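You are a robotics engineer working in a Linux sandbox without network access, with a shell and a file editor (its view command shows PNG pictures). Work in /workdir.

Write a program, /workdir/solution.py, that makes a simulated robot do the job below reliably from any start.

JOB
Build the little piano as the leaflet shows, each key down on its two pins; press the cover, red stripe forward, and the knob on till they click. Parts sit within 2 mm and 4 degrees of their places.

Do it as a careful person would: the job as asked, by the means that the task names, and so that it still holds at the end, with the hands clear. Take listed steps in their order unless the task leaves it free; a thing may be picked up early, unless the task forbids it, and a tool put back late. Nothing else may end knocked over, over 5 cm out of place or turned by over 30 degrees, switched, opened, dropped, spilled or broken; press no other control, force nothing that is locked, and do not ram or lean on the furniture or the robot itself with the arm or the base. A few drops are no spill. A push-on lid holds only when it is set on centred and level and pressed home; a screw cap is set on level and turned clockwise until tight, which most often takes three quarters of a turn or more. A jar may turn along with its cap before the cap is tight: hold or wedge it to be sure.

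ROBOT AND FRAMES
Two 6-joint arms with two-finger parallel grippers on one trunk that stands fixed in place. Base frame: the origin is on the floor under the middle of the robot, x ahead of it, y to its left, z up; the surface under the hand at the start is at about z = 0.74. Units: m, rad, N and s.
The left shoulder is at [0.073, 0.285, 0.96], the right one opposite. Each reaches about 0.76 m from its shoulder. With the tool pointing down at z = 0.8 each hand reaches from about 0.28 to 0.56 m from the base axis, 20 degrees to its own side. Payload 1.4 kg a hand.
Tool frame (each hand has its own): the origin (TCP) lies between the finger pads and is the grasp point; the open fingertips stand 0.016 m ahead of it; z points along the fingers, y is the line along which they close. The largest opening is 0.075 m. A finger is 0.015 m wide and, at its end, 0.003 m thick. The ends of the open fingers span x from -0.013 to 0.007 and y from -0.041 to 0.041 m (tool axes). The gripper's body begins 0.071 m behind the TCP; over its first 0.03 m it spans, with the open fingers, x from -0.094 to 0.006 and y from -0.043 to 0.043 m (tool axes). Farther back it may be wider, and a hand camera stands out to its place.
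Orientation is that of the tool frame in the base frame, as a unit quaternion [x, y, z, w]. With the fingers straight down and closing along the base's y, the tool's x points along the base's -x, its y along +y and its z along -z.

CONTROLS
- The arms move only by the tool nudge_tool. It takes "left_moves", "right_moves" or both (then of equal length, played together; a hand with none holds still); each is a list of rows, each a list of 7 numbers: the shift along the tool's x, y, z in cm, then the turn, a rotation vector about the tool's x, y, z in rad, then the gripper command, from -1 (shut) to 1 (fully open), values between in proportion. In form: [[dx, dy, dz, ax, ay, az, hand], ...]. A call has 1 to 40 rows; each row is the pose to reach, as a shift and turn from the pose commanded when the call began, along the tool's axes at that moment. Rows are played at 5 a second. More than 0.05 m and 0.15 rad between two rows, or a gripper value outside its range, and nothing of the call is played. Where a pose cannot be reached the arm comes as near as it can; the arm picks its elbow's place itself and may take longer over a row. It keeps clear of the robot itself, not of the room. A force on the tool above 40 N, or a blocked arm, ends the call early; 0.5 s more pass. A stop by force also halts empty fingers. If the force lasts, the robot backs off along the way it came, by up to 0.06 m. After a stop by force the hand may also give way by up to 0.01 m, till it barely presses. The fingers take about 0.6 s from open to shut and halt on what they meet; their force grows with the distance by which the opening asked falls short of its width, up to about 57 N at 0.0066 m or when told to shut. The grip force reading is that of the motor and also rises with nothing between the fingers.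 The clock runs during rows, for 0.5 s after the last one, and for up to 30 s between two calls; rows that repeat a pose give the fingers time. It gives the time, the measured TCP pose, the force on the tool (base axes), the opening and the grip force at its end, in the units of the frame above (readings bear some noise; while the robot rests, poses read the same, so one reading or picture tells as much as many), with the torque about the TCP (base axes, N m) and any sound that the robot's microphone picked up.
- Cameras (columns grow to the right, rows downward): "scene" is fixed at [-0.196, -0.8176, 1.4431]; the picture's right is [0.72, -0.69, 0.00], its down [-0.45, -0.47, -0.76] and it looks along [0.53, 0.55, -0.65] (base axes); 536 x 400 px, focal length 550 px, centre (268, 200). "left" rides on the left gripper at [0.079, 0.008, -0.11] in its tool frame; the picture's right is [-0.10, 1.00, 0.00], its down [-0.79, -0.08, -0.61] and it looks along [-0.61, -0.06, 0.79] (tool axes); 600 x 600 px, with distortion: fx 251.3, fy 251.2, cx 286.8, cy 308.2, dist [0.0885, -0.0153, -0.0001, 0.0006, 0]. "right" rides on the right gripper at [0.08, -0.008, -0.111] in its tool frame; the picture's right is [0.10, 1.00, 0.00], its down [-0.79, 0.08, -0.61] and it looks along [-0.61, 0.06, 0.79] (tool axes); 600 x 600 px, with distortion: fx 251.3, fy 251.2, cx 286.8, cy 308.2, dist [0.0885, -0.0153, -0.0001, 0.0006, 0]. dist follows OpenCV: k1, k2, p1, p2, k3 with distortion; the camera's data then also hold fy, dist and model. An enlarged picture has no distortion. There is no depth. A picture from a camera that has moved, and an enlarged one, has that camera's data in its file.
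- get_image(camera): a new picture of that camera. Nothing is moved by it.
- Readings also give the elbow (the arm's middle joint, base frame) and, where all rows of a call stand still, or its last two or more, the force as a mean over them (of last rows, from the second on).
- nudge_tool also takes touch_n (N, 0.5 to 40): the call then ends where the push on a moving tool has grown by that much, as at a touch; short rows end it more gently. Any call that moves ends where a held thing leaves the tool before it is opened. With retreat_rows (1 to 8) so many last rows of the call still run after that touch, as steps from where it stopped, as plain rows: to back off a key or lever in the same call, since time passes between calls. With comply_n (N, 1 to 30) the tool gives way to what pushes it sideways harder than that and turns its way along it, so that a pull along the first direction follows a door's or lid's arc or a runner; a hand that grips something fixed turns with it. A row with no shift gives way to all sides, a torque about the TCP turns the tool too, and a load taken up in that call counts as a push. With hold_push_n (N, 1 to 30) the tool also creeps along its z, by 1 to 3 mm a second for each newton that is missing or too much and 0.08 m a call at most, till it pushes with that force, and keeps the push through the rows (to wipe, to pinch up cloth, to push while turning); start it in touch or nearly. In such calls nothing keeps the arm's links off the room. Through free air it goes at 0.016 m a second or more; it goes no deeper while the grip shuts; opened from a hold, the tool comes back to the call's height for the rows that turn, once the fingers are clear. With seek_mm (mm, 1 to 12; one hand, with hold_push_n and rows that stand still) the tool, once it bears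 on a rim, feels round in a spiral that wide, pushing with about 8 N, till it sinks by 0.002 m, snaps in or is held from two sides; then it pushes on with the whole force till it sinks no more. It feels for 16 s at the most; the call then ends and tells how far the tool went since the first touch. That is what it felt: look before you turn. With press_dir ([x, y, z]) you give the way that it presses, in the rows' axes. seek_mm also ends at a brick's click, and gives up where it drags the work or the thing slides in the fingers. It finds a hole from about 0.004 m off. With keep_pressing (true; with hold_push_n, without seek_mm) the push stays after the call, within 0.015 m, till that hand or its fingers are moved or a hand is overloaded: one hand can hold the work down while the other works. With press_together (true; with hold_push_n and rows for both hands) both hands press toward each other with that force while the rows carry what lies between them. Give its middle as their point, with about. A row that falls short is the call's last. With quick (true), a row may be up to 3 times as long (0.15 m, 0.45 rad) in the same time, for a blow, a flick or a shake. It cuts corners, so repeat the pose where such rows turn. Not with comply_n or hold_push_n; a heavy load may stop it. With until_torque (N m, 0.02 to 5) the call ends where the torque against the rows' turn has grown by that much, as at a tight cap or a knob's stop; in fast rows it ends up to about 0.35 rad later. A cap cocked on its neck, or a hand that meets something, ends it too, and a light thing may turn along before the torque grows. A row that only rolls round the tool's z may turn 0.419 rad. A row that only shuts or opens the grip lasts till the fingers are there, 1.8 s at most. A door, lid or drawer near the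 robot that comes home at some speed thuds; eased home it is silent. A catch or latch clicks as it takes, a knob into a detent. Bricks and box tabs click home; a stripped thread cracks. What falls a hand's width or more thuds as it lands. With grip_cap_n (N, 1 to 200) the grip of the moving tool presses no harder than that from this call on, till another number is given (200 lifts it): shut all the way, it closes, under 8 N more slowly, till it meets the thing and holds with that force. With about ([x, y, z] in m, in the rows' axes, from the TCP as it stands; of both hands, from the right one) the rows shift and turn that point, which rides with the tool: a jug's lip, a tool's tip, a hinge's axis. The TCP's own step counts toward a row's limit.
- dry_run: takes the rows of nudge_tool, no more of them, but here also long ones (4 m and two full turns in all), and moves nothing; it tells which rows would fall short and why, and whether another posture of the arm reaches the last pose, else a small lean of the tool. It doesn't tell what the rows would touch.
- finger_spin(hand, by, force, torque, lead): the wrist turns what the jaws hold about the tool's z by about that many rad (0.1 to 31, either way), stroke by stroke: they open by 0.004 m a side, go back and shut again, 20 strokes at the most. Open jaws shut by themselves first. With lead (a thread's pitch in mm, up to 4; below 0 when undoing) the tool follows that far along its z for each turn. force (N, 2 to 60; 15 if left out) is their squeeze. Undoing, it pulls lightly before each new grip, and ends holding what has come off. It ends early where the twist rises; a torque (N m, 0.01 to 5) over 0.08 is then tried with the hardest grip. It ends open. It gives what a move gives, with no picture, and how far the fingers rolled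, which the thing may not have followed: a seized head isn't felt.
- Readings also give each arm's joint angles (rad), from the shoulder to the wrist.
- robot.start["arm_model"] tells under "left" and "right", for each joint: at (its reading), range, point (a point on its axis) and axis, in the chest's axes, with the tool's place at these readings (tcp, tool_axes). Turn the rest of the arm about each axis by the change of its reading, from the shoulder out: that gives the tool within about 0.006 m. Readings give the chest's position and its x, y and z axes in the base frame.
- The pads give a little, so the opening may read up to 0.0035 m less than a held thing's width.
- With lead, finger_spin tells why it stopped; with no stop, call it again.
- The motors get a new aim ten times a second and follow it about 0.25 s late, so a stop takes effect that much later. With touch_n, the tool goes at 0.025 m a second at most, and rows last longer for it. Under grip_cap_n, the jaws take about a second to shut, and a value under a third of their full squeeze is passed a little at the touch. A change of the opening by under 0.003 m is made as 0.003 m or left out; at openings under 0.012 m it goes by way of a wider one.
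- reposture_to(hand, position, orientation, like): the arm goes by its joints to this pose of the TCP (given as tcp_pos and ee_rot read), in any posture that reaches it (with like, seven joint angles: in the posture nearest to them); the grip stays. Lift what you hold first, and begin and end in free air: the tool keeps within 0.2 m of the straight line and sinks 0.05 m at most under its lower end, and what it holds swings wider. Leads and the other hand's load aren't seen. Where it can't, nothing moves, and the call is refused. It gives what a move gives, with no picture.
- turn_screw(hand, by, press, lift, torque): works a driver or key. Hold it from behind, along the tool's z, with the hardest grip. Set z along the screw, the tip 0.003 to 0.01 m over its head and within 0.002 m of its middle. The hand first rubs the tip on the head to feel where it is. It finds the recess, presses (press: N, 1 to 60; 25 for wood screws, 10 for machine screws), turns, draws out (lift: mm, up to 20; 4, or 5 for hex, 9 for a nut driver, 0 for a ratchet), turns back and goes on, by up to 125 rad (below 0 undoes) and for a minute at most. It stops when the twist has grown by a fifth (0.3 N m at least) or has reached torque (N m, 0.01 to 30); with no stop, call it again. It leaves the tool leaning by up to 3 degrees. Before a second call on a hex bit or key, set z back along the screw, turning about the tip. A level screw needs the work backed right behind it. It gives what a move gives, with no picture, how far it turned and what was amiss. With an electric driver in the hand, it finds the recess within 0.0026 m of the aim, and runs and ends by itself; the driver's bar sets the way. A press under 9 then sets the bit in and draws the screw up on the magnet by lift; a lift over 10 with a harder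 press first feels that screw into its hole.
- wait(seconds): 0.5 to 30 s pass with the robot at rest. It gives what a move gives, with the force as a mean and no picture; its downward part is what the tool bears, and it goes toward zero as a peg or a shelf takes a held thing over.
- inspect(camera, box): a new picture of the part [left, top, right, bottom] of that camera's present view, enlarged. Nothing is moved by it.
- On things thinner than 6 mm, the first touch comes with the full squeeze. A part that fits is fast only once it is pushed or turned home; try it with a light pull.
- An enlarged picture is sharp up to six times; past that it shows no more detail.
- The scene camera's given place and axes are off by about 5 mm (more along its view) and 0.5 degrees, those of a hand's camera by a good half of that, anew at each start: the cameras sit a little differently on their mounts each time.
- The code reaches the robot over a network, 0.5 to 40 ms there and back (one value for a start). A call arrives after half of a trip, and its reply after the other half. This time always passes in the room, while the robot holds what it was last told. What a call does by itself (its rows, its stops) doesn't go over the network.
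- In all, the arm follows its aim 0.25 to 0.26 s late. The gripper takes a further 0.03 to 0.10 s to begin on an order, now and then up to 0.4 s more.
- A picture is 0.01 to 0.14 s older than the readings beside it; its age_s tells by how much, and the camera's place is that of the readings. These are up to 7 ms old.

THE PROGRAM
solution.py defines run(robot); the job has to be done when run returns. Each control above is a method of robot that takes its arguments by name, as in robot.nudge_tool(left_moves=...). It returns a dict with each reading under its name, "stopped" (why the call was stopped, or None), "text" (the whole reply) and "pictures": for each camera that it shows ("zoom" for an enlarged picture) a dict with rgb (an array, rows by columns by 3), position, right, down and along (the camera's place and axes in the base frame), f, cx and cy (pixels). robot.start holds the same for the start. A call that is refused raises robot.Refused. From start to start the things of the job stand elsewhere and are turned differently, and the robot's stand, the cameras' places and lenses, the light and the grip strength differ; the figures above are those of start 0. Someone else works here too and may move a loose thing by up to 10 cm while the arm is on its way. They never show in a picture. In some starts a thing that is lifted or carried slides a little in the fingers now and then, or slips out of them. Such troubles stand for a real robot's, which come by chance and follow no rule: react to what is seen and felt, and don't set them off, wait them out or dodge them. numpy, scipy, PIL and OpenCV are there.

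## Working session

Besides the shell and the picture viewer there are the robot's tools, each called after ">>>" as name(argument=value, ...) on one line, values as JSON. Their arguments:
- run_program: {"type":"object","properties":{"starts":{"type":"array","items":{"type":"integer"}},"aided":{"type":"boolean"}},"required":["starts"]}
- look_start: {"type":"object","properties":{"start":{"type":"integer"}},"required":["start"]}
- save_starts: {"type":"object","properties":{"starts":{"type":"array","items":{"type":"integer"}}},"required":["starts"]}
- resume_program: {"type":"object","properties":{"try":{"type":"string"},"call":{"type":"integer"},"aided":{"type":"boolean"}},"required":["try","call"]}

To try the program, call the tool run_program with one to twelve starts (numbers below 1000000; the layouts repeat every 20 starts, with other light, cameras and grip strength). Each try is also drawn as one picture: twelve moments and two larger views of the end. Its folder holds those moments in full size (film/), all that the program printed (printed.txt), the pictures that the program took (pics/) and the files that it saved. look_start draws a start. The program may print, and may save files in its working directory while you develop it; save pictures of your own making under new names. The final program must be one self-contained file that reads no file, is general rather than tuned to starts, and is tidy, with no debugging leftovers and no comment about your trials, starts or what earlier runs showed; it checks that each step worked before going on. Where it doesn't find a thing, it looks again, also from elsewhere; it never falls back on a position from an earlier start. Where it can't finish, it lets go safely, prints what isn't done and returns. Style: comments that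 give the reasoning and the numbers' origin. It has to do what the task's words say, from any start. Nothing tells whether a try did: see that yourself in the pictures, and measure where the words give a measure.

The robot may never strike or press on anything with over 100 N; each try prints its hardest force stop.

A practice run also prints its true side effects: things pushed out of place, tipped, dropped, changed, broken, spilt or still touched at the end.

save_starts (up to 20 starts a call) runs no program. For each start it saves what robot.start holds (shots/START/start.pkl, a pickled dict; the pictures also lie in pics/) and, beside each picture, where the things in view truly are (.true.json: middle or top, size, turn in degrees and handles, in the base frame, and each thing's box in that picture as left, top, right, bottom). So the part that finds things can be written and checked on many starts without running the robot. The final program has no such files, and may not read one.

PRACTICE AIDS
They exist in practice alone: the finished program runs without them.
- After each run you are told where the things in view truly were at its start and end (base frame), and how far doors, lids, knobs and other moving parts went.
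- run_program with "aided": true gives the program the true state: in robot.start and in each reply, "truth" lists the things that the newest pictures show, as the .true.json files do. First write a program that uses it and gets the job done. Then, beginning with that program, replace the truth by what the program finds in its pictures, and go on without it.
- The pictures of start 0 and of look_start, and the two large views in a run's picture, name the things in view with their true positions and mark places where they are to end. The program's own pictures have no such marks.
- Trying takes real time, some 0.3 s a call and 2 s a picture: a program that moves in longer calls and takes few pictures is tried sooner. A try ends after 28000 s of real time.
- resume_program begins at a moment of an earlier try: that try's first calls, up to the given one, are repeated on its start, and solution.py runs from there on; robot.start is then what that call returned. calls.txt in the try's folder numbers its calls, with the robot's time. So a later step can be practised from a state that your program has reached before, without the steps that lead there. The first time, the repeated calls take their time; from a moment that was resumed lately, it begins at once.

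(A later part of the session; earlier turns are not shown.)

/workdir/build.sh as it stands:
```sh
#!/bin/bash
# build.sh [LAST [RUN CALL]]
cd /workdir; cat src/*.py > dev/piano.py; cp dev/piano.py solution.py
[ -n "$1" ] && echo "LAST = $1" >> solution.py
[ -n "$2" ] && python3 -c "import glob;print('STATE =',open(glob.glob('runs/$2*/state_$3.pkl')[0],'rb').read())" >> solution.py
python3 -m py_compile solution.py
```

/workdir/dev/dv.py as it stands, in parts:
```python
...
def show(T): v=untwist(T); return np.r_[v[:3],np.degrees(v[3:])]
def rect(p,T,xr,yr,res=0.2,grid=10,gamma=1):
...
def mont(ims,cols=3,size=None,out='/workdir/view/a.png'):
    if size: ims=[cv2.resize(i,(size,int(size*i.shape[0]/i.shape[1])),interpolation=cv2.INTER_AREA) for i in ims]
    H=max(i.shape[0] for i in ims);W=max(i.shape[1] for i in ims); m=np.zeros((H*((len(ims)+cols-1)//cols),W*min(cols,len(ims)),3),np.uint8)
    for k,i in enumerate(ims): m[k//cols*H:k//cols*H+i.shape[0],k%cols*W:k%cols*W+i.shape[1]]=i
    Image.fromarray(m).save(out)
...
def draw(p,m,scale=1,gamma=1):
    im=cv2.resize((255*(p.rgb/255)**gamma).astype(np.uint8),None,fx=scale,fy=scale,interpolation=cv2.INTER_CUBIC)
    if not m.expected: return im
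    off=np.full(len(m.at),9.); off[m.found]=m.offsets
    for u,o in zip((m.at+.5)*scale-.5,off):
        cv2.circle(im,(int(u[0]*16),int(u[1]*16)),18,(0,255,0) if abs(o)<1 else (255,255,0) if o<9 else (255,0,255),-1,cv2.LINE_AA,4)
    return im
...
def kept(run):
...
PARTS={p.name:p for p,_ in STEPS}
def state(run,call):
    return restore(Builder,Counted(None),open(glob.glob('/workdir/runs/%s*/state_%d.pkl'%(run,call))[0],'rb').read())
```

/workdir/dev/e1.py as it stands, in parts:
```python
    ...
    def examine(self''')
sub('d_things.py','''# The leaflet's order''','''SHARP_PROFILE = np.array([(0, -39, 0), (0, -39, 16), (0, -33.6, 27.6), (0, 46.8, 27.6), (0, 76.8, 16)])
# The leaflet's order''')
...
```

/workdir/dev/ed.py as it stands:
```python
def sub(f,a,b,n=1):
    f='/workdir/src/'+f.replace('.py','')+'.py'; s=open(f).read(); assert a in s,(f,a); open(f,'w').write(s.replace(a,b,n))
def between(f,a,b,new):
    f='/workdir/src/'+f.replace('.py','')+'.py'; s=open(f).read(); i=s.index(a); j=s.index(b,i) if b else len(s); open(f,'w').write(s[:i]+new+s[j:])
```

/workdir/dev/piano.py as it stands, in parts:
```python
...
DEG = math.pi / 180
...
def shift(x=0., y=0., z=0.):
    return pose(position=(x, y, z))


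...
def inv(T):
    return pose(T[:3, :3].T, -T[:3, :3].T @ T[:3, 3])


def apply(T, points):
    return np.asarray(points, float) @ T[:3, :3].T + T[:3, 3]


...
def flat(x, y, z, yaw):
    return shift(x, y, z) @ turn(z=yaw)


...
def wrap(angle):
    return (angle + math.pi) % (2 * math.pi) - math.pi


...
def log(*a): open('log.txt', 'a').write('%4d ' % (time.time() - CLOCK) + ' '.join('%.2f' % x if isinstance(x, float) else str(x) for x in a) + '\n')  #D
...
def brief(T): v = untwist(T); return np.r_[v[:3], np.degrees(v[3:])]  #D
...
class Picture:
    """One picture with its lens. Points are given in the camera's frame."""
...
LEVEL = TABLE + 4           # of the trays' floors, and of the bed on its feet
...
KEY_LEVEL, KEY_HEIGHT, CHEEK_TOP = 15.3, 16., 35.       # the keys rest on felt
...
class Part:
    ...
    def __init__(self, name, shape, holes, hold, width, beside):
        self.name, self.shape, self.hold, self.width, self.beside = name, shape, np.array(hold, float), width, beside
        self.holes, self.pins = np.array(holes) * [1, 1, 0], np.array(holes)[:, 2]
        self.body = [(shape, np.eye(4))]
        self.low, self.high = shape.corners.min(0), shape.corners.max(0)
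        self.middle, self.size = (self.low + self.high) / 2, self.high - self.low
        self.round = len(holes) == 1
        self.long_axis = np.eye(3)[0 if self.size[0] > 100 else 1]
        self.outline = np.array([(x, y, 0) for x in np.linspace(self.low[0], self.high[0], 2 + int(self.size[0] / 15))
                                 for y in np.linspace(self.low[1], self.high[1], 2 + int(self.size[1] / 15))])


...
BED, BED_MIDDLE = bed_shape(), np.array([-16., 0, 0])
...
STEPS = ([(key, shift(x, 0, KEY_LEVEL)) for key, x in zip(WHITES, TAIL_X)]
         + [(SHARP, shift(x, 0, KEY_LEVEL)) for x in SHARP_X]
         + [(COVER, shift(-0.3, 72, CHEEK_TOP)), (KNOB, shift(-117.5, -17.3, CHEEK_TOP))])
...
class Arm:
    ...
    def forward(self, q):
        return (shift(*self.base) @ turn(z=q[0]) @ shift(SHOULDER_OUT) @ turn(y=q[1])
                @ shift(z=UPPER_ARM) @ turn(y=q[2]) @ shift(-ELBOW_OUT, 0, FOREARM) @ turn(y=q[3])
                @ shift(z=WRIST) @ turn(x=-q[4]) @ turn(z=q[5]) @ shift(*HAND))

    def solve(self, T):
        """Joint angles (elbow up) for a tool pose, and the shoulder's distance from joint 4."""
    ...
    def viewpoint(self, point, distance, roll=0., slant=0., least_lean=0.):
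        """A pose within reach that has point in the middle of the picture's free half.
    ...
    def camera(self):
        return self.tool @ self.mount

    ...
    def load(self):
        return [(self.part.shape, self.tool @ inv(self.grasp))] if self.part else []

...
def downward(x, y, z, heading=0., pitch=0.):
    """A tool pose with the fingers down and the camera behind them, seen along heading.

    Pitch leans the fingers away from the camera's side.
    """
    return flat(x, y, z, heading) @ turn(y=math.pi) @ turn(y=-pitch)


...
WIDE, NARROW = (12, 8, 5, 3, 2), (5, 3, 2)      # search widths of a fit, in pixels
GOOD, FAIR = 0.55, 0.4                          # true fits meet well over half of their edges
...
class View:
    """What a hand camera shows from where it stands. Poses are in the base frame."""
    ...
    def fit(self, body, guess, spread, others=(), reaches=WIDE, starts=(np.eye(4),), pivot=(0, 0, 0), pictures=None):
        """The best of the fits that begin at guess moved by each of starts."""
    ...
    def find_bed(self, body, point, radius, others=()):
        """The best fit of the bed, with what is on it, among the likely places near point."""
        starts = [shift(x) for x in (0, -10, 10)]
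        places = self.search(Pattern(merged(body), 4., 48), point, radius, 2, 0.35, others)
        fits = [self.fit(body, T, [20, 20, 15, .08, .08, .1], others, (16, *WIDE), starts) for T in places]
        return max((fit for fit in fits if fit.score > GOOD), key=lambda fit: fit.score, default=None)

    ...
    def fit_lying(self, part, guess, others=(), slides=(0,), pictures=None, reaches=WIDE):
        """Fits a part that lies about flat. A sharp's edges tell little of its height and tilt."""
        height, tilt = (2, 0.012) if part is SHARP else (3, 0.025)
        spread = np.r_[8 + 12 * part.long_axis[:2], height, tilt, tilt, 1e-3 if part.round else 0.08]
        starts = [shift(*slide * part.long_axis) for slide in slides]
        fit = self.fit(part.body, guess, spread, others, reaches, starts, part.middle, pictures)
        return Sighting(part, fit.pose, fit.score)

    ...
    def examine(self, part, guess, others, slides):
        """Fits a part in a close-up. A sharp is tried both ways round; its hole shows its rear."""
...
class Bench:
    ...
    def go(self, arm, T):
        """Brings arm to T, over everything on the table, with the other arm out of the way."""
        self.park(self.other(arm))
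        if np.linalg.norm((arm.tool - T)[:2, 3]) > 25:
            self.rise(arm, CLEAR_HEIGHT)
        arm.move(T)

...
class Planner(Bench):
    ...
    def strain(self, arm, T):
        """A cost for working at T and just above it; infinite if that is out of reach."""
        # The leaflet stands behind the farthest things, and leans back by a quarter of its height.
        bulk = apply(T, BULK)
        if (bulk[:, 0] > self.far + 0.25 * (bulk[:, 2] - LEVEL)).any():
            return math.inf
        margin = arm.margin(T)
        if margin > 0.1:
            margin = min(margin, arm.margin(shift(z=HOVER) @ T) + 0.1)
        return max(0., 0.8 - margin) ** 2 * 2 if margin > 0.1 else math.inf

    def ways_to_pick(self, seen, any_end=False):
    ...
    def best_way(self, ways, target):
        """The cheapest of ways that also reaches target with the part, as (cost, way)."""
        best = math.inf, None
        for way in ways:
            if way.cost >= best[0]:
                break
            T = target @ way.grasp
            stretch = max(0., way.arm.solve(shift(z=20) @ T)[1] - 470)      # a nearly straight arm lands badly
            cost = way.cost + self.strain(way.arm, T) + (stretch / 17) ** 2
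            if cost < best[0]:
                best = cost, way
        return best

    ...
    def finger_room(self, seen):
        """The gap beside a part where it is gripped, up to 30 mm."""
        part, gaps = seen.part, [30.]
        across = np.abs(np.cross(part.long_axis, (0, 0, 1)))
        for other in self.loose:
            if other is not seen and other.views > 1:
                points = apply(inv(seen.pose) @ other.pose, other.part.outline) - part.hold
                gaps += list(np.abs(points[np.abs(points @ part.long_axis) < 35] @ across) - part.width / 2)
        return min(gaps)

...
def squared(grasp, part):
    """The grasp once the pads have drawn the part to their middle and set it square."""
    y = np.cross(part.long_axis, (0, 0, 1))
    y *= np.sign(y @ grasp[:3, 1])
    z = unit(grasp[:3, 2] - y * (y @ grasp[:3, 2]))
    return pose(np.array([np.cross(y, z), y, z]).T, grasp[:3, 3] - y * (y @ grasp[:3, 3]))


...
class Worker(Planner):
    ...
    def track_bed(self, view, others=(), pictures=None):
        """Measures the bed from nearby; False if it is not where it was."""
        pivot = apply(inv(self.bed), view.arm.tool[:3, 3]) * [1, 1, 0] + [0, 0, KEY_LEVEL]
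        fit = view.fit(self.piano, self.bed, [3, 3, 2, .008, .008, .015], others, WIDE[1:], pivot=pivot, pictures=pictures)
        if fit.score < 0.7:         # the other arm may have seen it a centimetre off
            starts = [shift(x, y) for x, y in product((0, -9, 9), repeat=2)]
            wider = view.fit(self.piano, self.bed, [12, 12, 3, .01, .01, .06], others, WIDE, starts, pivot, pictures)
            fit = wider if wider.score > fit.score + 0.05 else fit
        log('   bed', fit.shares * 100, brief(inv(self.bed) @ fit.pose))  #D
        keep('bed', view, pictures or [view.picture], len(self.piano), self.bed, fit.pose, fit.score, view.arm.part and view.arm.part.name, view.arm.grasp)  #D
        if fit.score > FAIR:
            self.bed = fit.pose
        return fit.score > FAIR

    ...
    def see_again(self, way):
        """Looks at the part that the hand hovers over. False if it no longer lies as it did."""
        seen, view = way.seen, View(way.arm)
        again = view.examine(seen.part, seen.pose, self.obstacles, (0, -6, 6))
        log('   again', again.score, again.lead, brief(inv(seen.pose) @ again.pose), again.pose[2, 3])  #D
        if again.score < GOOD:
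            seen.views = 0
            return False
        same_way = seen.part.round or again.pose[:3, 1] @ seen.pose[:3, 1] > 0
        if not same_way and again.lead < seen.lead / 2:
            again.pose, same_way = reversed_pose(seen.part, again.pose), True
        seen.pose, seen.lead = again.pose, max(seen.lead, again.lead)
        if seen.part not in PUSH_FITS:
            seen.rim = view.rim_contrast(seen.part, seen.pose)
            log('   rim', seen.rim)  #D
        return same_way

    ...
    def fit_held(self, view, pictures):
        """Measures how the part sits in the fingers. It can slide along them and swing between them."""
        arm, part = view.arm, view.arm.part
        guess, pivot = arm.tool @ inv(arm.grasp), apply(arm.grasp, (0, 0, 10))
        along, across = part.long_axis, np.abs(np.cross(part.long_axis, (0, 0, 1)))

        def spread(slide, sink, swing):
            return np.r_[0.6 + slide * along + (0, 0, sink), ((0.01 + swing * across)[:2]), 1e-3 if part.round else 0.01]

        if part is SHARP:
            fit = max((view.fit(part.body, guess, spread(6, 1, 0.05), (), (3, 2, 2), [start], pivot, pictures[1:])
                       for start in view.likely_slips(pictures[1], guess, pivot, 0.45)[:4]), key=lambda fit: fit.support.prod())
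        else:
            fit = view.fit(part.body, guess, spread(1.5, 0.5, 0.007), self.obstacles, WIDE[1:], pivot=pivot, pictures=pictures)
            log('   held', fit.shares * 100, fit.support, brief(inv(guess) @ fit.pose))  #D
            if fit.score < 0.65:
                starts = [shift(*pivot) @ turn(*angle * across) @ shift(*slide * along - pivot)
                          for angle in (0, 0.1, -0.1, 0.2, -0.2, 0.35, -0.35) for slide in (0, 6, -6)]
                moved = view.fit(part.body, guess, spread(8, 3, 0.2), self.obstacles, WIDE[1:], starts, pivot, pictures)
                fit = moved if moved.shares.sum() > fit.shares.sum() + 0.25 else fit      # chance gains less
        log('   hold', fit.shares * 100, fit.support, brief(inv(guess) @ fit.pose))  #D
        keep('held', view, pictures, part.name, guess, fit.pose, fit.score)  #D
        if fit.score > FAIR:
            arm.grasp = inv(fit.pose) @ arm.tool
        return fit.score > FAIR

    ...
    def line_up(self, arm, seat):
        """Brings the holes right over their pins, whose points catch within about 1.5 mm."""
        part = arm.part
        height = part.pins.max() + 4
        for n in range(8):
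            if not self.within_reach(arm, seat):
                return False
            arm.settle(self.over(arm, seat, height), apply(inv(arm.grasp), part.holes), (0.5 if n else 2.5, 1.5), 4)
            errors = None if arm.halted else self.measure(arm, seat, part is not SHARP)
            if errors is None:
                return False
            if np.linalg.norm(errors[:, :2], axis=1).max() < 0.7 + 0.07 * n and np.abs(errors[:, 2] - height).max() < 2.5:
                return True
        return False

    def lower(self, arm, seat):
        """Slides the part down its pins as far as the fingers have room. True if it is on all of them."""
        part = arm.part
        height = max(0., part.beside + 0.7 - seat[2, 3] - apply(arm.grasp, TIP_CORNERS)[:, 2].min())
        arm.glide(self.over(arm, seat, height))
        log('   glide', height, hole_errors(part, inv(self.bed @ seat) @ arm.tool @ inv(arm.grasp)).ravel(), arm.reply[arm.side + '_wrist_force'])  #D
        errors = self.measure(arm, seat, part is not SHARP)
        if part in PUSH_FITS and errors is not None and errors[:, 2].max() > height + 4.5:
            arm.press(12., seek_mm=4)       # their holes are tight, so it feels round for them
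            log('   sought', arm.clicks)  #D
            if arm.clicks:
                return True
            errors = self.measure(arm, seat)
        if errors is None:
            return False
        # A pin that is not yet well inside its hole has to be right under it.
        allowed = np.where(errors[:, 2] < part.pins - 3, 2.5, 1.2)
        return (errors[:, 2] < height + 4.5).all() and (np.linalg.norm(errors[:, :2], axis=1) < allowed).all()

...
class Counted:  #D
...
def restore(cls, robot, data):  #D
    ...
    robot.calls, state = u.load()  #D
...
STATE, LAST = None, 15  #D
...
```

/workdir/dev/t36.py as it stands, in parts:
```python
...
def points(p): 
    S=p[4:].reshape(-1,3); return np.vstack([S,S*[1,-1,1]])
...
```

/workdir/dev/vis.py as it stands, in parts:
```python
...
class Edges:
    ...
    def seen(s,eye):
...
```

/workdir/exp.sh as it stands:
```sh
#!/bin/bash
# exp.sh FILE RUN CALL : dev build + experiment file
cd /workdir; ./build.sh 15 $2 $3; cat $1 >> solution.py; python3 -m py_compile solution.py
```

```bash
cd /workdir; cat > dev/t63.py <<'E'
import glob,json,numpy as np,re
# does the camera's read place change between a picture and the close-up after it?
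for d in sorted(glob.glob('/workdir/runs/052*')):
    F=sorted(glob.glob(d+'/pics/*.json')); out=[]; n=0
    for a,b in zip(F,F[1:]):
        if 'zoom' in b and 'zoom' not in a and int(b.split('/')[-1][:3])==int(a.split('/')[-1][:3])+1:
            A,B=json.load(open(a)),json.load(open(b)); n+=1
            e=np.linalg.norm(np.array(A['position'])-B['position'])*1e3
            if e>0.35: out.append('%s:%.1f'%(a.split('/')[-1][:3],e))
    print(d[-8:],n,out)
E
python3 dev/t63.py; ls runs/052_start211/pics | sed -n '555,566p' | tr '\n' ' '; for n in 733_left 734_zoom; do cat runs/052_start211/pics/$n.json; echo; done
```

```text
start205 105 ['011:1.0', '014:0.5', '018:0.9', '033:1.8', '036:0.6', '040:1.1', '051:0.9', '081:0.8', '147:0.5']
start208 102 ['011:1.4', '015:0.8', '018:1.3', '033:1.0', '036:1.0', '040:0.9', '051:1.6', '078:1.1']
start209 112 ['010:1.4', '014:0.7', '017:1.0', '028:0.5', '032:1.0', '036:0.7', '039:1.5', '050:0.6', '079:0.9', '116:0.8']
start210 107 ['006:0.7', '010:2.2', '014:1.3', '017:1.0', '032:0.7', '035:0.7', '039:0.7', '050:0.6', '082:0.5', '096:0.4']
start211 111 ['011:0.9', '014:0.7', '018:0.9', '029:0.5', '033:0.8', '036:0.7', '040:0.8', '088:0.6', '119:0.4', '694:0.4']
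start213 114 ['011:2.1', '015:0.8', '018:0.4', '029:0.5', '033:0.8', '040:0.9', '051:0.4', '061:0.7', '075:1.3', '088:0.7', '163:0.4', '380:0.4']
start214 124 ['007:0.4', '011:0.9', '014:0.8', '018:0.7', '029:0.4', '033:1.3', '036:1.0', '040:0.8', '051:0.9', '064:0.7', '079:0.7', '108:0.9', '119:0.4', '132:0.8', '147:0.4', '158:0.4']
start215 114 ['010:1.6', '013:0.8', '017:1.4', '032:1.0', '035:0.7', '039:0.7', '050:1.2', '063:0.6', '083:1.0']
start216 112 ['010:1.1', '013:1.1', '017:0.8', '028:0.6', '032:0.8', '035:0.9', '039:1.3', '050:0.4', '082:1.1', '109:0.5', '121:1.4', '132:1.0']
start219 140 ['011:1.0', '014:1.5', '018:1.1', '029:0.4', '033:1.8', '036:1.1', '040:1.3', '051:0.7', '063:0.6', '081:1.0', '095:0.4', '112:0.8', '122:0.4', '137:0.9', '145:0.7']
720_zoom.json 720_zoom.png 724_left.json 724_left.png 725_zoom.json 725_zoom.png 740_left.json 740_left.png 741_zoom.json 741_zoom.png 745_left.json 745_left.png 
cat: runs/052_start211/pics/733_left.json: No such file or directory
cat: runs/052_start211/pics/734_zoom.json: No such file or directory
```

```bash
cd /workdir/dev; cat ../runs/052_start211/pics/74[01]_*.json; cat > t62.py <<'E'
from dv import *
ims=[]
for k in kept('052_start211'):
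    if k[0]=='bed' and k[3]==15 and k[6]>0.5 and len(ims)<2:
        tag,v,P,n,guess,fitted,score,name,grasp=k
        piano=[(BED,np.eye(4))]+[(p.shape,s) for p,s in STEPS[:n-1]]
        tool=v.camera@inv(v.mount); others=[(PARTS[name].shape,tool@inv(grasp))] if name else []
        pivot=apply(inv(guess),tool[:3,3])*[1,1,0]+[0,0,KEY_LEVEL]
        f=v.fit(piano,guess,[12,12,3,.01,.01,.06],others,WIDE,[shift(x,y) for x,y in product((0,-9,9),repeat=2)],pivot); print(show(guess),show(f.pose),f.shares)
        g=v.fit(piano,f.pose,[3,3,2,.008,.008,.015],others,NARROW,pivot=pivot,pictures=P); print(show(g.pose),g.shares)
        f=v.fit(piano,f.pose,[.01]*3+[1e-4]*3,others,(3,),pictures=P); print(f.shares)
        ims+=[cv2.resize(draw(p,m),(600,600)) for p,m in zip(P,f.matches)]
mont(ims,2)
E
python3 t62.py
```

```text
{"position": [0.2907, 0.0971, 0.9237], "right": [0.2084, 0.978, 0.0098], "down": [0.5094, -0.117, 0.8525], "along": [0.8349, -0.1727, -0.5226], "f": 251.3, "cx": 286.8, "cy": 308.2, "fy": 251.2, "dist": [0.0885, -0.0153, -0.0001, 0.0006, 0], "model": "radial", "age_s": 0.046}{"position": [0.2909, 0.0969, 0.9236], "right": [0.2076, 0.9781, 0.0096], "down": [0.5085, -0.1162, 0.8531], "along": [0.8356, -0.1722, -0.5216], "f": 1514.6, "cx": 322.6, "cy": 456.1, "age_s": 0.019}[415.13 -22.52 743.16  -0.5    0.69 -90.78] [403.31 -16.32 735.72  -0.49   1.8  -90.73] [0.93 0.95]
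[404.09 -17.13 735.34   0.85   1.76 -91.02] [0.6  0.63]
[0.77 0.89]
```

View /workdir/view/a.png

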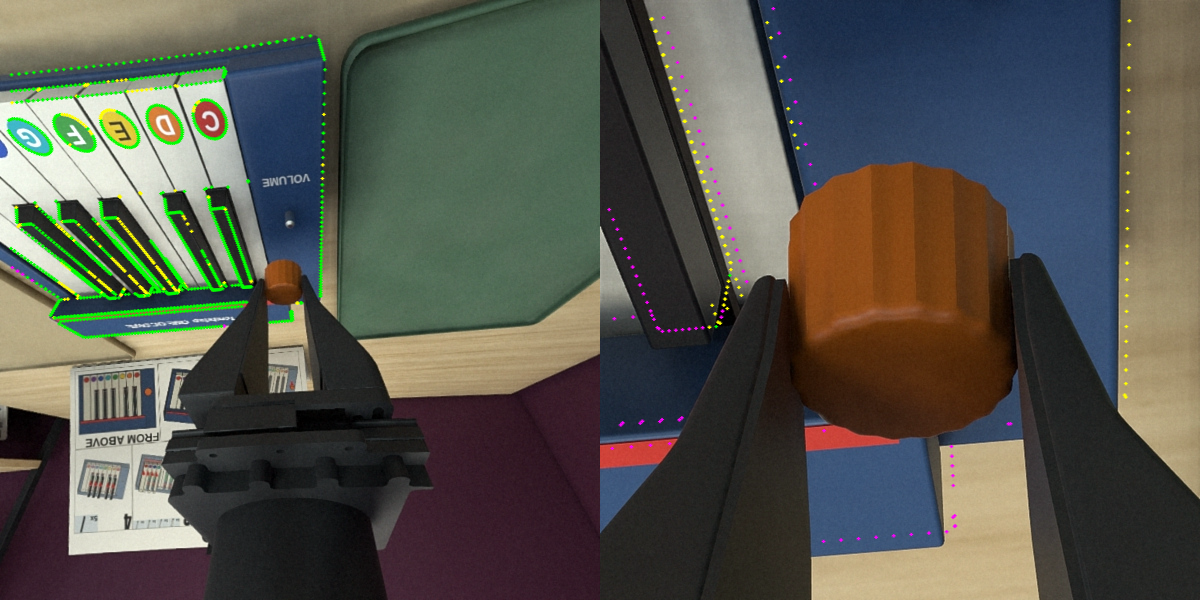

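```bash
cd /workdir; cat > /tmp/x.py <<'E'

def run(robot):
    w = restore(Builder, Counted(robot), STATE)
    middle = apply(w.bed, BED_MIDDLE)
    for arm, args in ((0, (330, 0, 0, 0)), (0, (260, 0.8, 0.25, 0)), (0, (230, -1.2, 0, 0)), (0, (170, 0, 0, 0.3)), (1, (260, 0, 0, 0))):
        arm = w.arms[arm]
        if args[0] == 170: w.go(arm, downward(560, 330, 860, 0, 0.3))
        T = arm.viewpoint((*middle[:2], LEVEL + 10), *args)
        if T is None: continue
        w.go(arm, T)
        shots = []
        for i in range(9):
            r = robot.get_image(camera=arm.side); p = r['pictures'][arm.side]
            if i == 0: log(sorted(r.keys()))
            shots.append((r.get('t'), p))
            if i > 3: robot.wait(seconds=0.5)
            else: time.sleep(0.15)
        v = View(arm); ref = v.find_bed(w.piano, middle, 130)
        for t, p in shots:
            v.picture = Picture(p); f = v.fit(w.piano, ref.pose, [20, 20, 15, .08, .08, .1], (), WIDE)
            log(t, p.get('age_s'), f.score, brief(inv(ref.pose) @ f.pose), (np.array(p['position']) - shots[-1][1]['position']) * 1e3)
        log('stale', (arm.read[:3, 3] - 1e3 * np.array(robot.wait(seconds=0.5)[arm.side + '_tcp_pos'])), arm.reply['t'])
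E
./exp.sh /tmp/x.py 052_start211 657
```

```text
(no output)
```

>>> resume_program(try="052_start211", call=657)

```text
start 211: the program ran to its end; ended at 1139 s after 90 calls; force stops 0; side effects: none; picture: runs/053_start211/film.png
truly, at the start (base frame, m): key bed middle [0.509, -0.026, 0.765], turned 164.0 degrees; c note key middle [0.425, 0.235, 0.752], turned 1.0 degrees; sharp key middle [0.513, -0.248, 0.758], turned -88.0 degrees; d note key middle [0.633, 0.241, 0.752], turned 3.0 degrees; sharp key middle [0.513, -0.294, 0.758], turned -91.0 degrees; e note key middle [0.373, 0.233, 0.752], turned 3.0 degrees; f note key middle [0.529, 0.238, 0.752], turned 4.0 degrees; sharp key middle [0.513, -0.34, 0.758], turned -90.0 degrees; g note key middle [0.477, 0.237, 0.752], turned 2.0 degrees; sharp key middle [0.513, -0.386, 0.758], turned -92.0 degrees; a note key middle [0.581, 0.24, 0.752], turned 1.0 degrees; sharp key middle [0.513, -0.432, 0.758], turned -89.0 degrees; b note key middle [0.365, -0.32, 0.752], turned 179.0 degrees; top c note key middle [0.417, -0.32, 0.752], turned -179.0 degrees; key cover middle [0.625, -0.34, 0.754], turned -90.0 degrees; volume knob middle [0.633, 0.363, 0.753], turned 146.0 degrees
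truly, at the end (base frame, m): key bed middle [0.42, -0.016, 0.765], turned -92.0 degrees; c note key middle [0.417, 0.051, 0.767], turned -92.0 degrees; sharp key middle [0.436, -0.083, 0.773], turned -92.0 degrees; d note key middle [0.416, 0.027, 0.767], turned -92.0 degrees; sharp key middle [0.439, -0.029, 0.773], turned -92.0 degrees; e note key middle [0.415, 0.004, 0.767], turned -92.0 degrees; f note key middle [0.414, -0.02, 0.767], turned -92.0 degrees; sharp key middle [0.437, -0.056, 0.773], turned -92.0 degrees; g note key middle [0.413, -0.043, 0.767], turned -92.0 degrees; sharp key middle [0.441, 0.04, 0.773], turned -92.0 degrees; a note key middle [0.412, -0.067, 0.767], turned -92.0 degrees; sharp key middle [0.44, 0.012, 0.773], turned -92.0 degrees; b note key middle [0.412, -0.091, 0.767], turned -92.0 degrees; top c note key middle [0.411, -0.114, 0.767], turned -92.0 degrees; key cover middle [0.491, -0.034, 0.788], turned -92.0 degrees; volume knob middle [0.633, 0.364, 0.753], turned 146.0 degrees
```

```bash
cd /workdir; cat runs/053*/log.txt | cut -c1-200
```

```text
 422 ['pictures', 'stopped', 'taken', 'text']
 436 None 0.02 0.96 [-0.3  0.7  0.2  0.1  0.   0.1] [-0.1  0.3 -0.2]
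 437 None 0.02 0.97 [ 0.2  0.5  0.1  0.  -0.   0. ] [-0.2  0.3 -0.1]
 437 None 0.01 0.97 [ 0.3  0.4  0.1  0.  -0.   0. ] [-0.2  0.3  0. ]
 437 None 0.04 0.96 [ 0.3  0.4  0.1  0.  -0.   0. ] [-0.2  0.2  0. ]
 438 None 0.03 0.96 [ 0.3  0.4  0.1  0.  -0.   0. ] [-0.2  0.2  0. ]
 438 None 0.02 0.96 [ 0.2  0.3  0.1  0.  -0.   0. ] [-0.2  0.2  0. ]
 439 None 0.01 0.96 [ 0.2  0.2  0.  -0.   0.   0. ] [0.  0.1 0. ]
 439 None 0.02 0.97 [ 0.1  0.1  0.   0.  -0.   0. ] [0. 0. 0.]
 439 None 0.02 0.96 [ 0.1  0.1  0.   0.  -0.  -0. ] [0. 0. 0.]
 441 stale [-0.5  0.2 -0.3] 1055.40
 443 ['pictures', 'stopped', 'taken', 'text']
 454 None 0.03 0.93 [ 0.1 -0.  -1.3 -0.  -0.2 -0.5] [-1.4  0.1  1. ]
 454 None 0.02 0.93 [-0.1  0.4 -0.3  0.  -0.1 -0.1] [-0.6  0.1  0.2]
 454 None 0.05 0.94 [-0.1  0.4 -0.2  0.  -0.1 -0. ] [-0.4  0.1  0. ]
 455 None 0.04 0.93 [-0.2  0.4 -0.1  0.  -0.1  0. ] [-0.3  0.1  0. ]
 455 None 0.03 0.93 [-0.2  0.4 -0.1  0.  -0.1  0. ] [-0.3  0.1  0. ]
 455 None 0.03 0.94 [-0.2  0.3 -0.1  0.  -0.1  0. ] [-0.2  0.1  0. ]
 456 None 0.03 0.94 [-0.1  0.2 -0.1  0.  -0.   0. ] [-0.2  0.2 -0.1]
 456 None 0.03 0.93 [-0.   0.1 -0.1 -0.  -0.   0. ] [-0.1  0.2 -0.1]
 456 None 0.03 0.93 [-0.   0.1 -0.  -0.  -0.   0. ] [0. 0. 0.]
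 457 stale [-0.5  0.   1.4] 1069.70
 460 ['pictures', 'stopped', 'taken', 'text']
 472 None 0.04 0.90 [-0.3  0.3 -0.8 -0.1  0.1  0.6] [-0.7  0.3  0.6]
 472 None 0.04 0.89 [-0.6  0.  -0.8 -0.1  0.1  0.2] [-0.5  0.   0.6]
 473 None 0.04 0.88 [-0.7 -0.1 -0.8 -0.1  0.1  0.1] [-0.5 -0.1  0.6]
 473 None 0.01 0.89 [-0.6 -0.1 -0.8 -0.1  0.   0.1] [-0.4 -0.1  0.6]
 473 None 0.01 0.89 [-0.6 -0.1 -0.7 -0.1  0.1  0.1] [-0.4 -0.1  0.6]
 474 None 0.02 0.90 [-0.5 -0.1 -0.6 -0.1  0.   0.1] [-0.4 -0.1  0.4]
 474 None 0.02 0.88 [-0.4 -0.  -0.4 -0.   0.   0. ] [-0.3  0.   0.3]
 475 None 0.03 0.88 [-0.2 -0.  -0.3 -0.   0.   0. ] [-0.1 -0.1  0.1]
 475 None 0.01 0.88 [-0.1 -0.  -0.1 -0.   0.   0. ] [0. 0. 0.]
 477 stale [-0.7 -0.9  1.5] 1084.80
 479 ['pictures', 'stopped', 'taken', 'text']
 489 None 0.03 0.85 [-0.3  0.7  0.1  0.1 -0.1  0.2] [-0.2 -0.2  0.1]
 489 None 0.03 0.85 [-0.4  0.2  0.1  0.  -0.   0.1] [-0.1 -0.2  0. ]
 490 None 0.04 0.84 [-0.4  0.2  0.1  0.  -0.   0.1] [-0.1 -0.3  0. ]
 490 None 0.04 0.84 [-0.4  0.1  0.1  0.  -0.   0.1] [-0.1 -0.3  0. ]
 491 None 0.04 0.83 [-0.4  0.1  0.1  0.1 -0.1  0.1] [-0.1 -0.2  0. ]
 491 None 0.04 0.84 [-0.3  0.1  0.   0.  -0.   0.1] [ 0.  -0.2  0. ]
 492 None 0.04 0.84 [-0.2  0.1  0.   0.  -0.   0. ] [ 0.  -0.1  0. ]
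 492 None 0.04 0.85 [-0.1  0.1  0.   0.  -0.   0. ] [0. 0. 0.]
 493 None 0.04 0.84 [-0.1  0.   0.   0.  -0.   0. ] [0. 0. 0.]
 494 stale [-1.1 -0.6 -0.3] 1103.50
 498 ['pictures', 'stopped', 'taken', 'text']
 510 None 0.04 0.94 [-1.4  1.6  0.5  0.2  0.2 -0. ] [-0.3 -0.6 -0.2]
 510 None 0.03 0.91 [-0.6  0.6  0.   0.1  0.1 -0. ] [ 0.  -0.3  0. ]
 511 None 0.02 0.91 [-0.6  0.6  0.1  0.1  0.1 -0. ] [ 0.1 -0.2 -0.1]
 511 None 0.04 0.90 [-0.5  0.6  0.1  0.1  0.1 -0. ] [ 0.1 -0.2 -0.1]
 512 None 0.03 0.91 [-0.5  0.6  0.1  0.1  0.1  0. ] [ 0.1 -0.2 -0.1]
 512 None 0.03 0.90 [-0.4  0.5  0.1  0.1  0.1 -0. ] [-0.2 -0.2  0. ]
 513 None 0.04 0.91 [-0.3  0.4  0.1  0.1  0.1  0. ] [-0.1 -0.1  0. ]
 513 None 0.02 0.92 [-0.2  0.2  0.   0.1  0.   0. ] [ 0.  -0.1  0. ]
 514 None 0.02 0.91 [-0.1  0.1  0.   0.   0.   0. ] [0. 0. 0.]
 516 stale [-1.5 -1.2 -0.6] 1125.80
```

```bash
cd /workdir/dev; cat > t64.py <<'E'
from dv import *
# my camera pose (from the last reply) against the one read with the picture
for run in sys.argv[1:]:
    d=glob.glob('/workdir/runs/%s*'%run)[0]; call=max(int(f.split('_')[-1][:-4]) for f in glob.glob(d+'/state_*')); w=state(run,call)
    J=[(f.split('/')[-1],json.load(open(f))) for f in sorted(glob.glob(d+'/pics/*.json')) if 'zoom' not in f and 'scene' not in f]
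    cams=[]
    for a in w.arms:
        j=json.load(open(d+'/pics/000_%s.json'%a.side)) if 0 else None
    out=[]
    for k in kept(run):
        if k[0] not in('bed','survey','examine'): continue
        v=k[1]; a=min(w.arms,key=lambda a:np.abs(a.mount-v.mount).sum())
        read=a.forward(a.solve(v.camera@inv(v.mount))[0]-a.offsets)
        nominal=apply(read,[79,8,-110] if a.side=='left' else [80,-8,-111])
        name,j=min(((n,j) for n,j in J if a.side in n),key=lambda nj:np.linalg.norm(np.array(nj[1]['position'])*1e3-nominal))
        out.append((a.side,name,k[0],apply(inv(read),np.array(j['position'])*1e3)))
    for side in('left','right'):
        m=np.median([o[3] for o in out if o[0]==side],axis=0)
        print(run,side,m,sorted({(o[1][:3],o[2],round(float(np.linalg.norm(o[3]-m)),1)) for o in out if o[0]==side and np.linalg.norm(o[3]-m)>0.4}))
E
python3 t64.py 052_start211 052_start219
```

```text
052_start211 left [  79.06    7.99 -110.64] [('051', 'examine', 0.6), ('051', 'survey', 0.6), ('172', 'bed', 0.4), ('216', 'examine', 1.6), ('230', 'bed', 0.7), ('244', 'examine', 1.7), ('256', 'bed', 0.8), ('259', 'bed', 0.4), ('263', 'bed', 0.5), ('266', 'bed', 0.7), ('279', 'examine', 1.9), ('311', 'examine', 1.7), ('322', 'bed', 0.6), ('330', 'bed', 0.5), ('330', 'bed', 0.6), ('343', 'examine', 1.7), ('363', 'bed', 0.4), ('381', 'examine', 1.9), ('393', 'bed', 0.5), ('719', 'examine', 0.6), ('752', 'bed', 0.4)]
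052_start211 right [  79.02   -7.56 -110.84] [('101', 'examine', 0.5), ('101', 'survey', 0.5), ('130', 'bed', 1.3), ('151', 'bed', 0.9), ('416', 'examine', 2.0), ('447', 'examine', 1.4), ('457', 'bed', 0.4), ('460', 'bed', 0.5), ('463', 'bed', 0.5), ('477', 'examine', 0.5), ('490', 'bed', 0.5), ('494', 'bed', 0.4), ('525', 'bed', 0.6), ('557', 'bed', 0.4), ('589', 'bed', 0.4), ('618', 'bed', 1.3), ('645', 'examine', 1.9), ('659', 'bed', 1.2), ('659', 'bed', 1.4), ('659', 'bed', 1.8), ('666', 'bed', 1.9), ('669', 'bed', 1.8), ('672', 'bed', 1.7), ('694', 'bed', 2.2), ('700', 'bed', 2.1), ('706', 'bed', 1.7), ('709', 'bed', 2.0)]
052_start219 left [  80.66    7.09 -111.05] [('122', 'examine', 0.4), ('122', 'survey', 0.4), ('161', 'survey', 1.7), ('163', 'survey', 1.2), ('195', 'examine', 1.7), ('199', 'survey', 0.4), ('201', 'survey', 0.7), ('204', 'examine', 1.7), ('228', 'bed', 0.5), ('228', 'bed', 0.8), ('254', 'examine', 1.8), ('269', 'bed', 0.8), ('269', 'bed', 1.4), ('303', 'examine', 1.4), ('307', 'examine', 1.6), ('324', 'bed', 1.4), ('346', 'examine', 1.5), ('359', 'bed', 0.6), ('365', 'bed', 2.0), ('377', 'bed', 2.1), ('380', 'bed', 0.4), ('391', 'examine', 1.6), ('395', 'examine', 1.4), ('405', 'bed', 0.7), ('429', 'examine', 1.6), ('433', 'examine', 1.5), ('446', 'bed', 1.3), ('875', 'bed', 1.5)]
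052_start219 right [  80.55   -8.72 -111.08] [('167', 'survey', 1.6), ('169', 'survey', 1.4), ('173', 'bed', 1.3), ('465', 'examine', 1.6), ('498', 'examine', 1.7), ('505', 'examine', 1.6), ('513', 'examine', 1.2), ('546', 'examine', 1.6), ('562', 'bed', 1.5), ('575', 'bed', 1.1), ('598', 'bed', 0.4), ('607', 'bed', 0.5), ('607', 'bed', 1.1), ('610', 'bed', 0.5), ('630', 'bed', 0.4), ('646', 'bed', 0.4), ('646', 'bed', 0.6), ('657', 'bed', 1.3), ('657', 'bed', 1.5), ('671', 'examine', 0.5), ('681', 'bed', 0.6), ('741', 'bed', 0.9), ('772', 'bed', 1.4), ('802', 'bed', 1.4), ('809', 'bed', 0.4), ('820', 'examine', 2.0), ('830', 'bed', 1.6), ('840', 'bed', 1.1), ('846', 'bed', 1.1), ('846', 'bed', 1.3), ('849', 'bed', 1.3)]
```

```bash
cd /workdir/dev; python3 - <<'E'
from ed import *
between('i_work','''        fit = view.fit(self.piano, self.bed, [3, 3, 2,''','''        log('   bed', fit.shares''','''
        def refined(guess):
            return view.fit(self.piano, guess, [3, 3, 2, .008, .008, .015], others, WIDE[1:], pivot=pivot, pictures=pictures)

        fit = refined(self.bed)
        if fit.score < 0.7:         # from another posture it may have seemed to lie a centimetre off
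            starts = [shift(x, y) for x, y in product((0, -9, 9), repeat=2)]
            rough = view.fit(self.piano, self.bed, [12, 12, 3, .01, .01, .06], others, WIDE, starts, pivot)
            fit = max(fit, refined(rough.pose), key=lambda fit: fit.score)
''')
sub('i_work','''        again = view.examine(seen.part, seen.pose, self.obstacles, (0, -6, 6))
''','''        again = view.examine(seen.part, seen.pose, self.obstacles, (0, -6, 6))
        if again.score < GOOD:      # from another posture it may have seemed to lie a centimetre off
            guesses = [seen.pose @ shift(*side * seen.part.short_axis) for side in (-12, 0, 12)]
            rough = max((view.fit_lying(seen.part, T, self.obstacles, (0, -10, 10)) for T in guesses), key=lambda s: s.score)
            again = view.examine(seen.part, rough.pose, self.obstacles, (0, -6, 6))
''')
sub('d_things','''        self.long_axis = np.eye(3)[0 if self.size[0] > 100 else 1]
''','''        self.long_axis, self.short_axis = np.eye(3)[[0, 1] if self.size[0] > 100 else [1, 0]]
''')
sub('h_plan','''        across = np.abs(np.cross(part.long_axis, (0, 0, 1)))
''','')
sub('h_plan','''gaps += list(np.abs(points[np.abs(points @ part.long_axis) < 35] @ across) - part.width / 2)''','''gaps += list(np.abs(points[np.abs(points @ part.long_axis) < 35] @ part.short_axis) - part.width / 2)''')
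sub('i_work','''along, across = part.long_axis, np.abs(np.cross(part.long_axis, (0, 0, 1)))''','''along, across = part.long_axis, part.short_axis''')
sub('i_work','''    y = np.cross(part.long_axis, (0, 0, 1))
    y *= np.sign(y @ grasp[:3, 1])
''','''    y = part.short_axis * np.sign(part.short_axis @ grasp[:3, 1])
''')
sub('i_work','2.5, 1.2)','2.5, 1.5)')
sub('h_plan','''        return max(0., 0.8 - margin) ** 2 * 2 if margin > 0.1 else math.inf
''','''        stretch = max(0., arm.solve(T)[1] - 485)        # a nearly straight arm lands badly
        return max(0., 0.8 - margin) ** 2 * 2 + (stretch / 12) ** 2 if margin > 0.1 else math.inf
''')
sub('h_plan','''            stretch = max(0., way.arm.solve(shift(z=20) @ T)[1] - 470)      # a nearly straight arm lands badly
            cost = way.cost + self.strain(way.arm, T) + (stretch / 17) ** 2
''','''            stretch = max(0., way.arm.solve(shift(z=20) @ T)[1] - 470)      # the pins call for more care than a pick
            cost = way.cost + self.strain(way.arm, T) + (stretch / 20) ** 2
''')
E
grep -n "np.cross(part.long_axis\|np.cross(seen.part" ../src/*.py; cd ..; ./build.sh; cd dev; cat > t65.py <<'E'
from dv import *
# failed hover looks: does the wider search find the part?
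for run in sys.argv[1:]:
    for k in kept(run):
        if k[0]=='examine' and k[-1][0]<0.55 and k[3] not in('sharp',):
            tag,v,P,name,guess,fitted,(score,lead)=k; part=PARTS[name]; t=time.process_time()
            guesses=[guess@shift(*side*part.short_axis) for side in(-12,0,12)]
            r=max((v.fit_lying(part,T,(),(0,-10,10)) for T in guesses),key=lambda s:s.score)
            print(run[-3:],name,round(score,2),'->',round(r.score,2),show(inv(guess)@r.pose),round(time.process_time()-t,1))
E
python3 t65.py 052_start213 052_start219 052_start216 052_start205 | grep -v "knob 0.[0-4].* 0.[0-3]"
```

```text
213 C 0.04 -> 0.94 [-8.86 11.06  6.07  0.12  1.68  0.24] 0.2
213 E 0.02 -> 0.94 [-10.07  10.86   6.27   0.61   0.78   0.62] 0.2
213 E 0.02 -> 0.94 [-9.65 -1.45  6.39  0.    1.37  0.11] 0.1
213 E 0.02 -> 0.94 [-8.48 -2.34  6.18  0.53  0.8   0.61] 0.1
213 E 0.04 -> 0.92 [-8.16 -1.53  6.39  0.8   0.05  0.39] 0.1
213 E 0.02 -> 0.95 [-7.88 -1.89  6.08  0.65  1.    0.45] 0.1
213 F 0.05 -> 0.25 [ -8.66 -10.4    7.24   1.1   -0.39   0.7 ] 0.2
213 F 0.05 -> 0.93 [-7.57  1.34  6.12  0.05 -0.15  0.48] 0.1
213 G 0.1 -> 0.94 [-8.92 13.04  6.11 -0.02  0.43  0.17] 0.2
213 A 0.15 -> 0.23 [-7.21 11.01  9.11  0.35  0.24 -0.01] 0.2
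213 top C 0.0 -> 0.03 [-21.52   6.02   1.91   0.63   0.03  -0.91] 0.2
219 C 0.16 -> 0.93 [-8.18 12.03  1.13  0.08 -0.12 -1.7 ] 0.2
219 E 0.07 -> 0.93 [-7.59 15.04  2.71  1.33  0.42 -1.93] 0.2
219 G 0.16 -> 0.93 [-7.03 13.19  2.7   0.36  0.01 -1.41] 0.2
219 A 0.18 -> 0.93 [-7.35 11.83  3.01 -0.15  0.17 -1.42] 0.1
219 top C 0.0 -> 0.0 [-15.51  -5.87  -0.     0.    -0.01   1.72] 0.2
216 C 0.05 -> 0.19 [-14.08  12.76  -0.61   0.25   1.34  -3.11] 0.2
216 D 0.14 -> 0.19 [12.36  3.76 -0.11 -0.19  0.23 -4.62] 0.2
205 E 0.0 -> 0.0 [15.76 -0.35  0.08  0.03  0.01 -1.88] 0.2
```

```bash
cd /workdir/dev; cat > t66.py <<'E'
from dv import *
ims=[]
for run,call in(('052_start216',None),):
    S=[k for k in kept(run) if k[0]=='survey']
    for i in(0,2,7,8):
        tag,v,P,point=S[i][:4]; p=P[0]
        y0=-580 if i==2 else -60
        im=rect(p,inv(v.camera)@shift(z=748),(240,660),(y0,y0+380),0.7,20); ims.append(im)
mont(ims,2)
E
python3 t66.py
```

```text
(no output)
```

View /workdir/view/a.png

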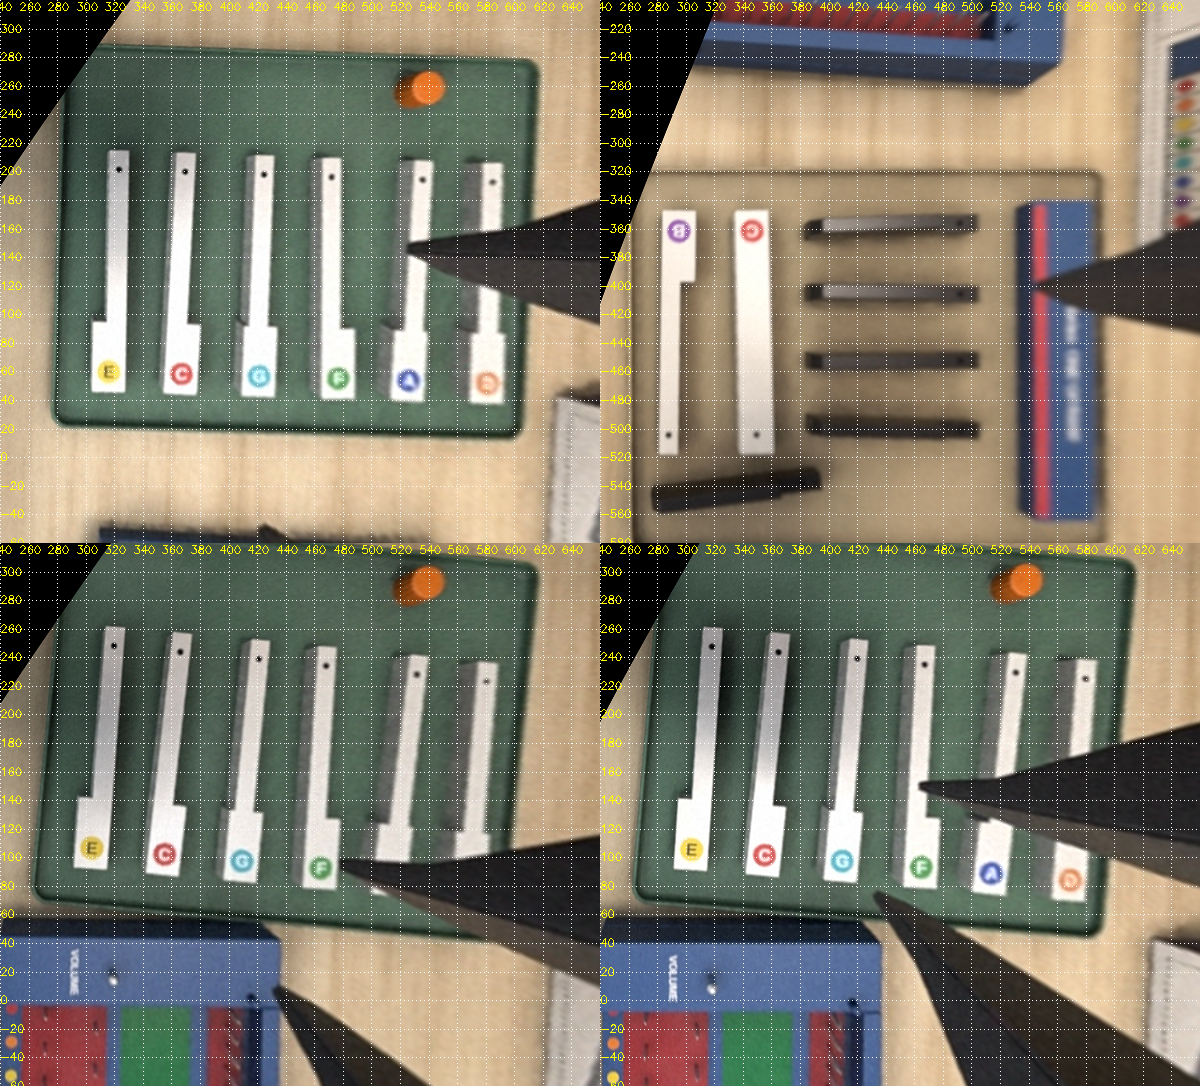

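```bash
cd /workdir/dev; cat > t67.py <<'E'
from dv import *
import re
def nums(s): return [float(x) for x in re.findall(r'-?\d+\.?\d*',s)]
for d in sorted(glob.glob('/workdir/runs/04[24]*')+glob.glob('/workdir/runs/052*')):
    L=[l for l in open(d+'/log.txt') if 'bed at' in l or ' stroke ' in l]; row=''
    for a,s,b in zip(L,L[1:],L[2:]):
        if 'stroke' not in s or 'stroke' in a: continue
        A,B=nums(a[5:]),nums(b[5:]); w=s.split()
        if w[-1]!=w[-2]: row+=' (part)'; continue
        mid=lambda v:apply(flat(v[0],v[1],0,np.radians(v[5])),BED_MIDDLE)[:2]
        start,goal,end=mid(A),mid(A[7:]),mid(B); beyond=np.array(A[14:16]) if len(A)>15 else np.zeros(2)
        aim=goal+beyond; row+=' | %s turn%d go%s err%s'%(w[2][0]+w[3][:2],wrap(np.radians(A[12]-A[5]))/DEG,(aim-start).round().astype(int),(end-aim).round().astype(int))
    print(d[-6:],row)
E
python3 t67.py | sed 's/\[ */[/g; s/  */ /g'
```

```text
tart33 | r44 turn93 go[-7 40] err[18 -1]
tart34 | l44 turn78 go[4 0] err[-2 0]
tart35 | l44 turn0 go[-67 40] err[18 -5] | l44 turn0 go[-33 4] err[29 -3] | l44 turn-1 go[-31 3] err[29 -2]
tart36 | r44 turn93 go[-77 40] err[18 -4]
tart37 (part) | l44 turn-38 go[-47 0] err[18 0] | l44 turn0 go[-33 0] err[21 -2]
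tart38 (part)
tart39 | r44 turn85 go[-50 20] err[10 -3]
tart51 (part) | r12 turn35 go[-32 20] err[-3 10]
art100 | r44 turn95 go[-58 40] err[11 -2]
art101 (part) | r12 turn-68 go[-4 20] err[-19 -5]
art102 | r44 turn59 go[-52 40] err[15 0] | l44 turn-1 go[-27 20] err[16 -6]
art103 | l44 turn-75 go[-101 -40] err[17 7] | l44 turn-3 go[-31 -6] err[30 5] | l44 turn-3 go[-32 -5] err[25 1]
art104 | r44 turn-87 go[-27 20] err[12 -3] | l44 turn0 go[-22 2] err[19 0] | l44 turn0 go[-25 0] err[23 1] | l44 turn-1 go[-23 -1] err[23 1] | l44 turn-1 go[-23 -1] err[22 3]
art106 | l44 turn-4 go[-65 -20] err[16 -3]
art107 | l44 turn5 go[-109 -40] err[21 -6]
art112 | l44 turn-11 go[-62 -20] err[139 20] | l44 turn-17 go[-139 -20] err[18 -9]
art117 (part) | l44 turn-39 go[-50 0] err[22 -3] | l44 turn0 go[-38 2] err[119 9] | l44 turn2 go[-119 -18] err[7 -4]
art118 | l12 turn-86 go[-84 -40] err[13 0]
art205 | l44 turn5 go[-74 -20] err[10 -5]
art208 | l44 turn-73 go[-73 0] err[19 -3]
art209 | l44 turn0 go[-17 40] err[-56 -43]
art210 | r44 turn-91 go[-92 20] err[6 -6]
art211 (part) | r12 turn36 go[-35 20] err[28 3] | l44 turn2 go[-44 -22] err[27 1] | l44 turn-3 go[-27 19] err[13 -8]
art213 | r44 turn93 go[-7 40] err[18 -3]
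art214 | l44 turn79 go[3 0] err[-5 -2]
art215 | l44 turn0 go[-66 40] err[13 -2] | l44 turn0 go[-24 2] err[28 0] | l44 turn-1 go[-34 1] err[31 -1] | l44 turn-1 go[-31 1] err[25 1]
art216 | r44 turn103 go[-58 40] err[23 -7] | r44 turn-8 go[-59 45] err[1 6]
art219 | r44 turn86 go[-49 20] err[8 -4]
```

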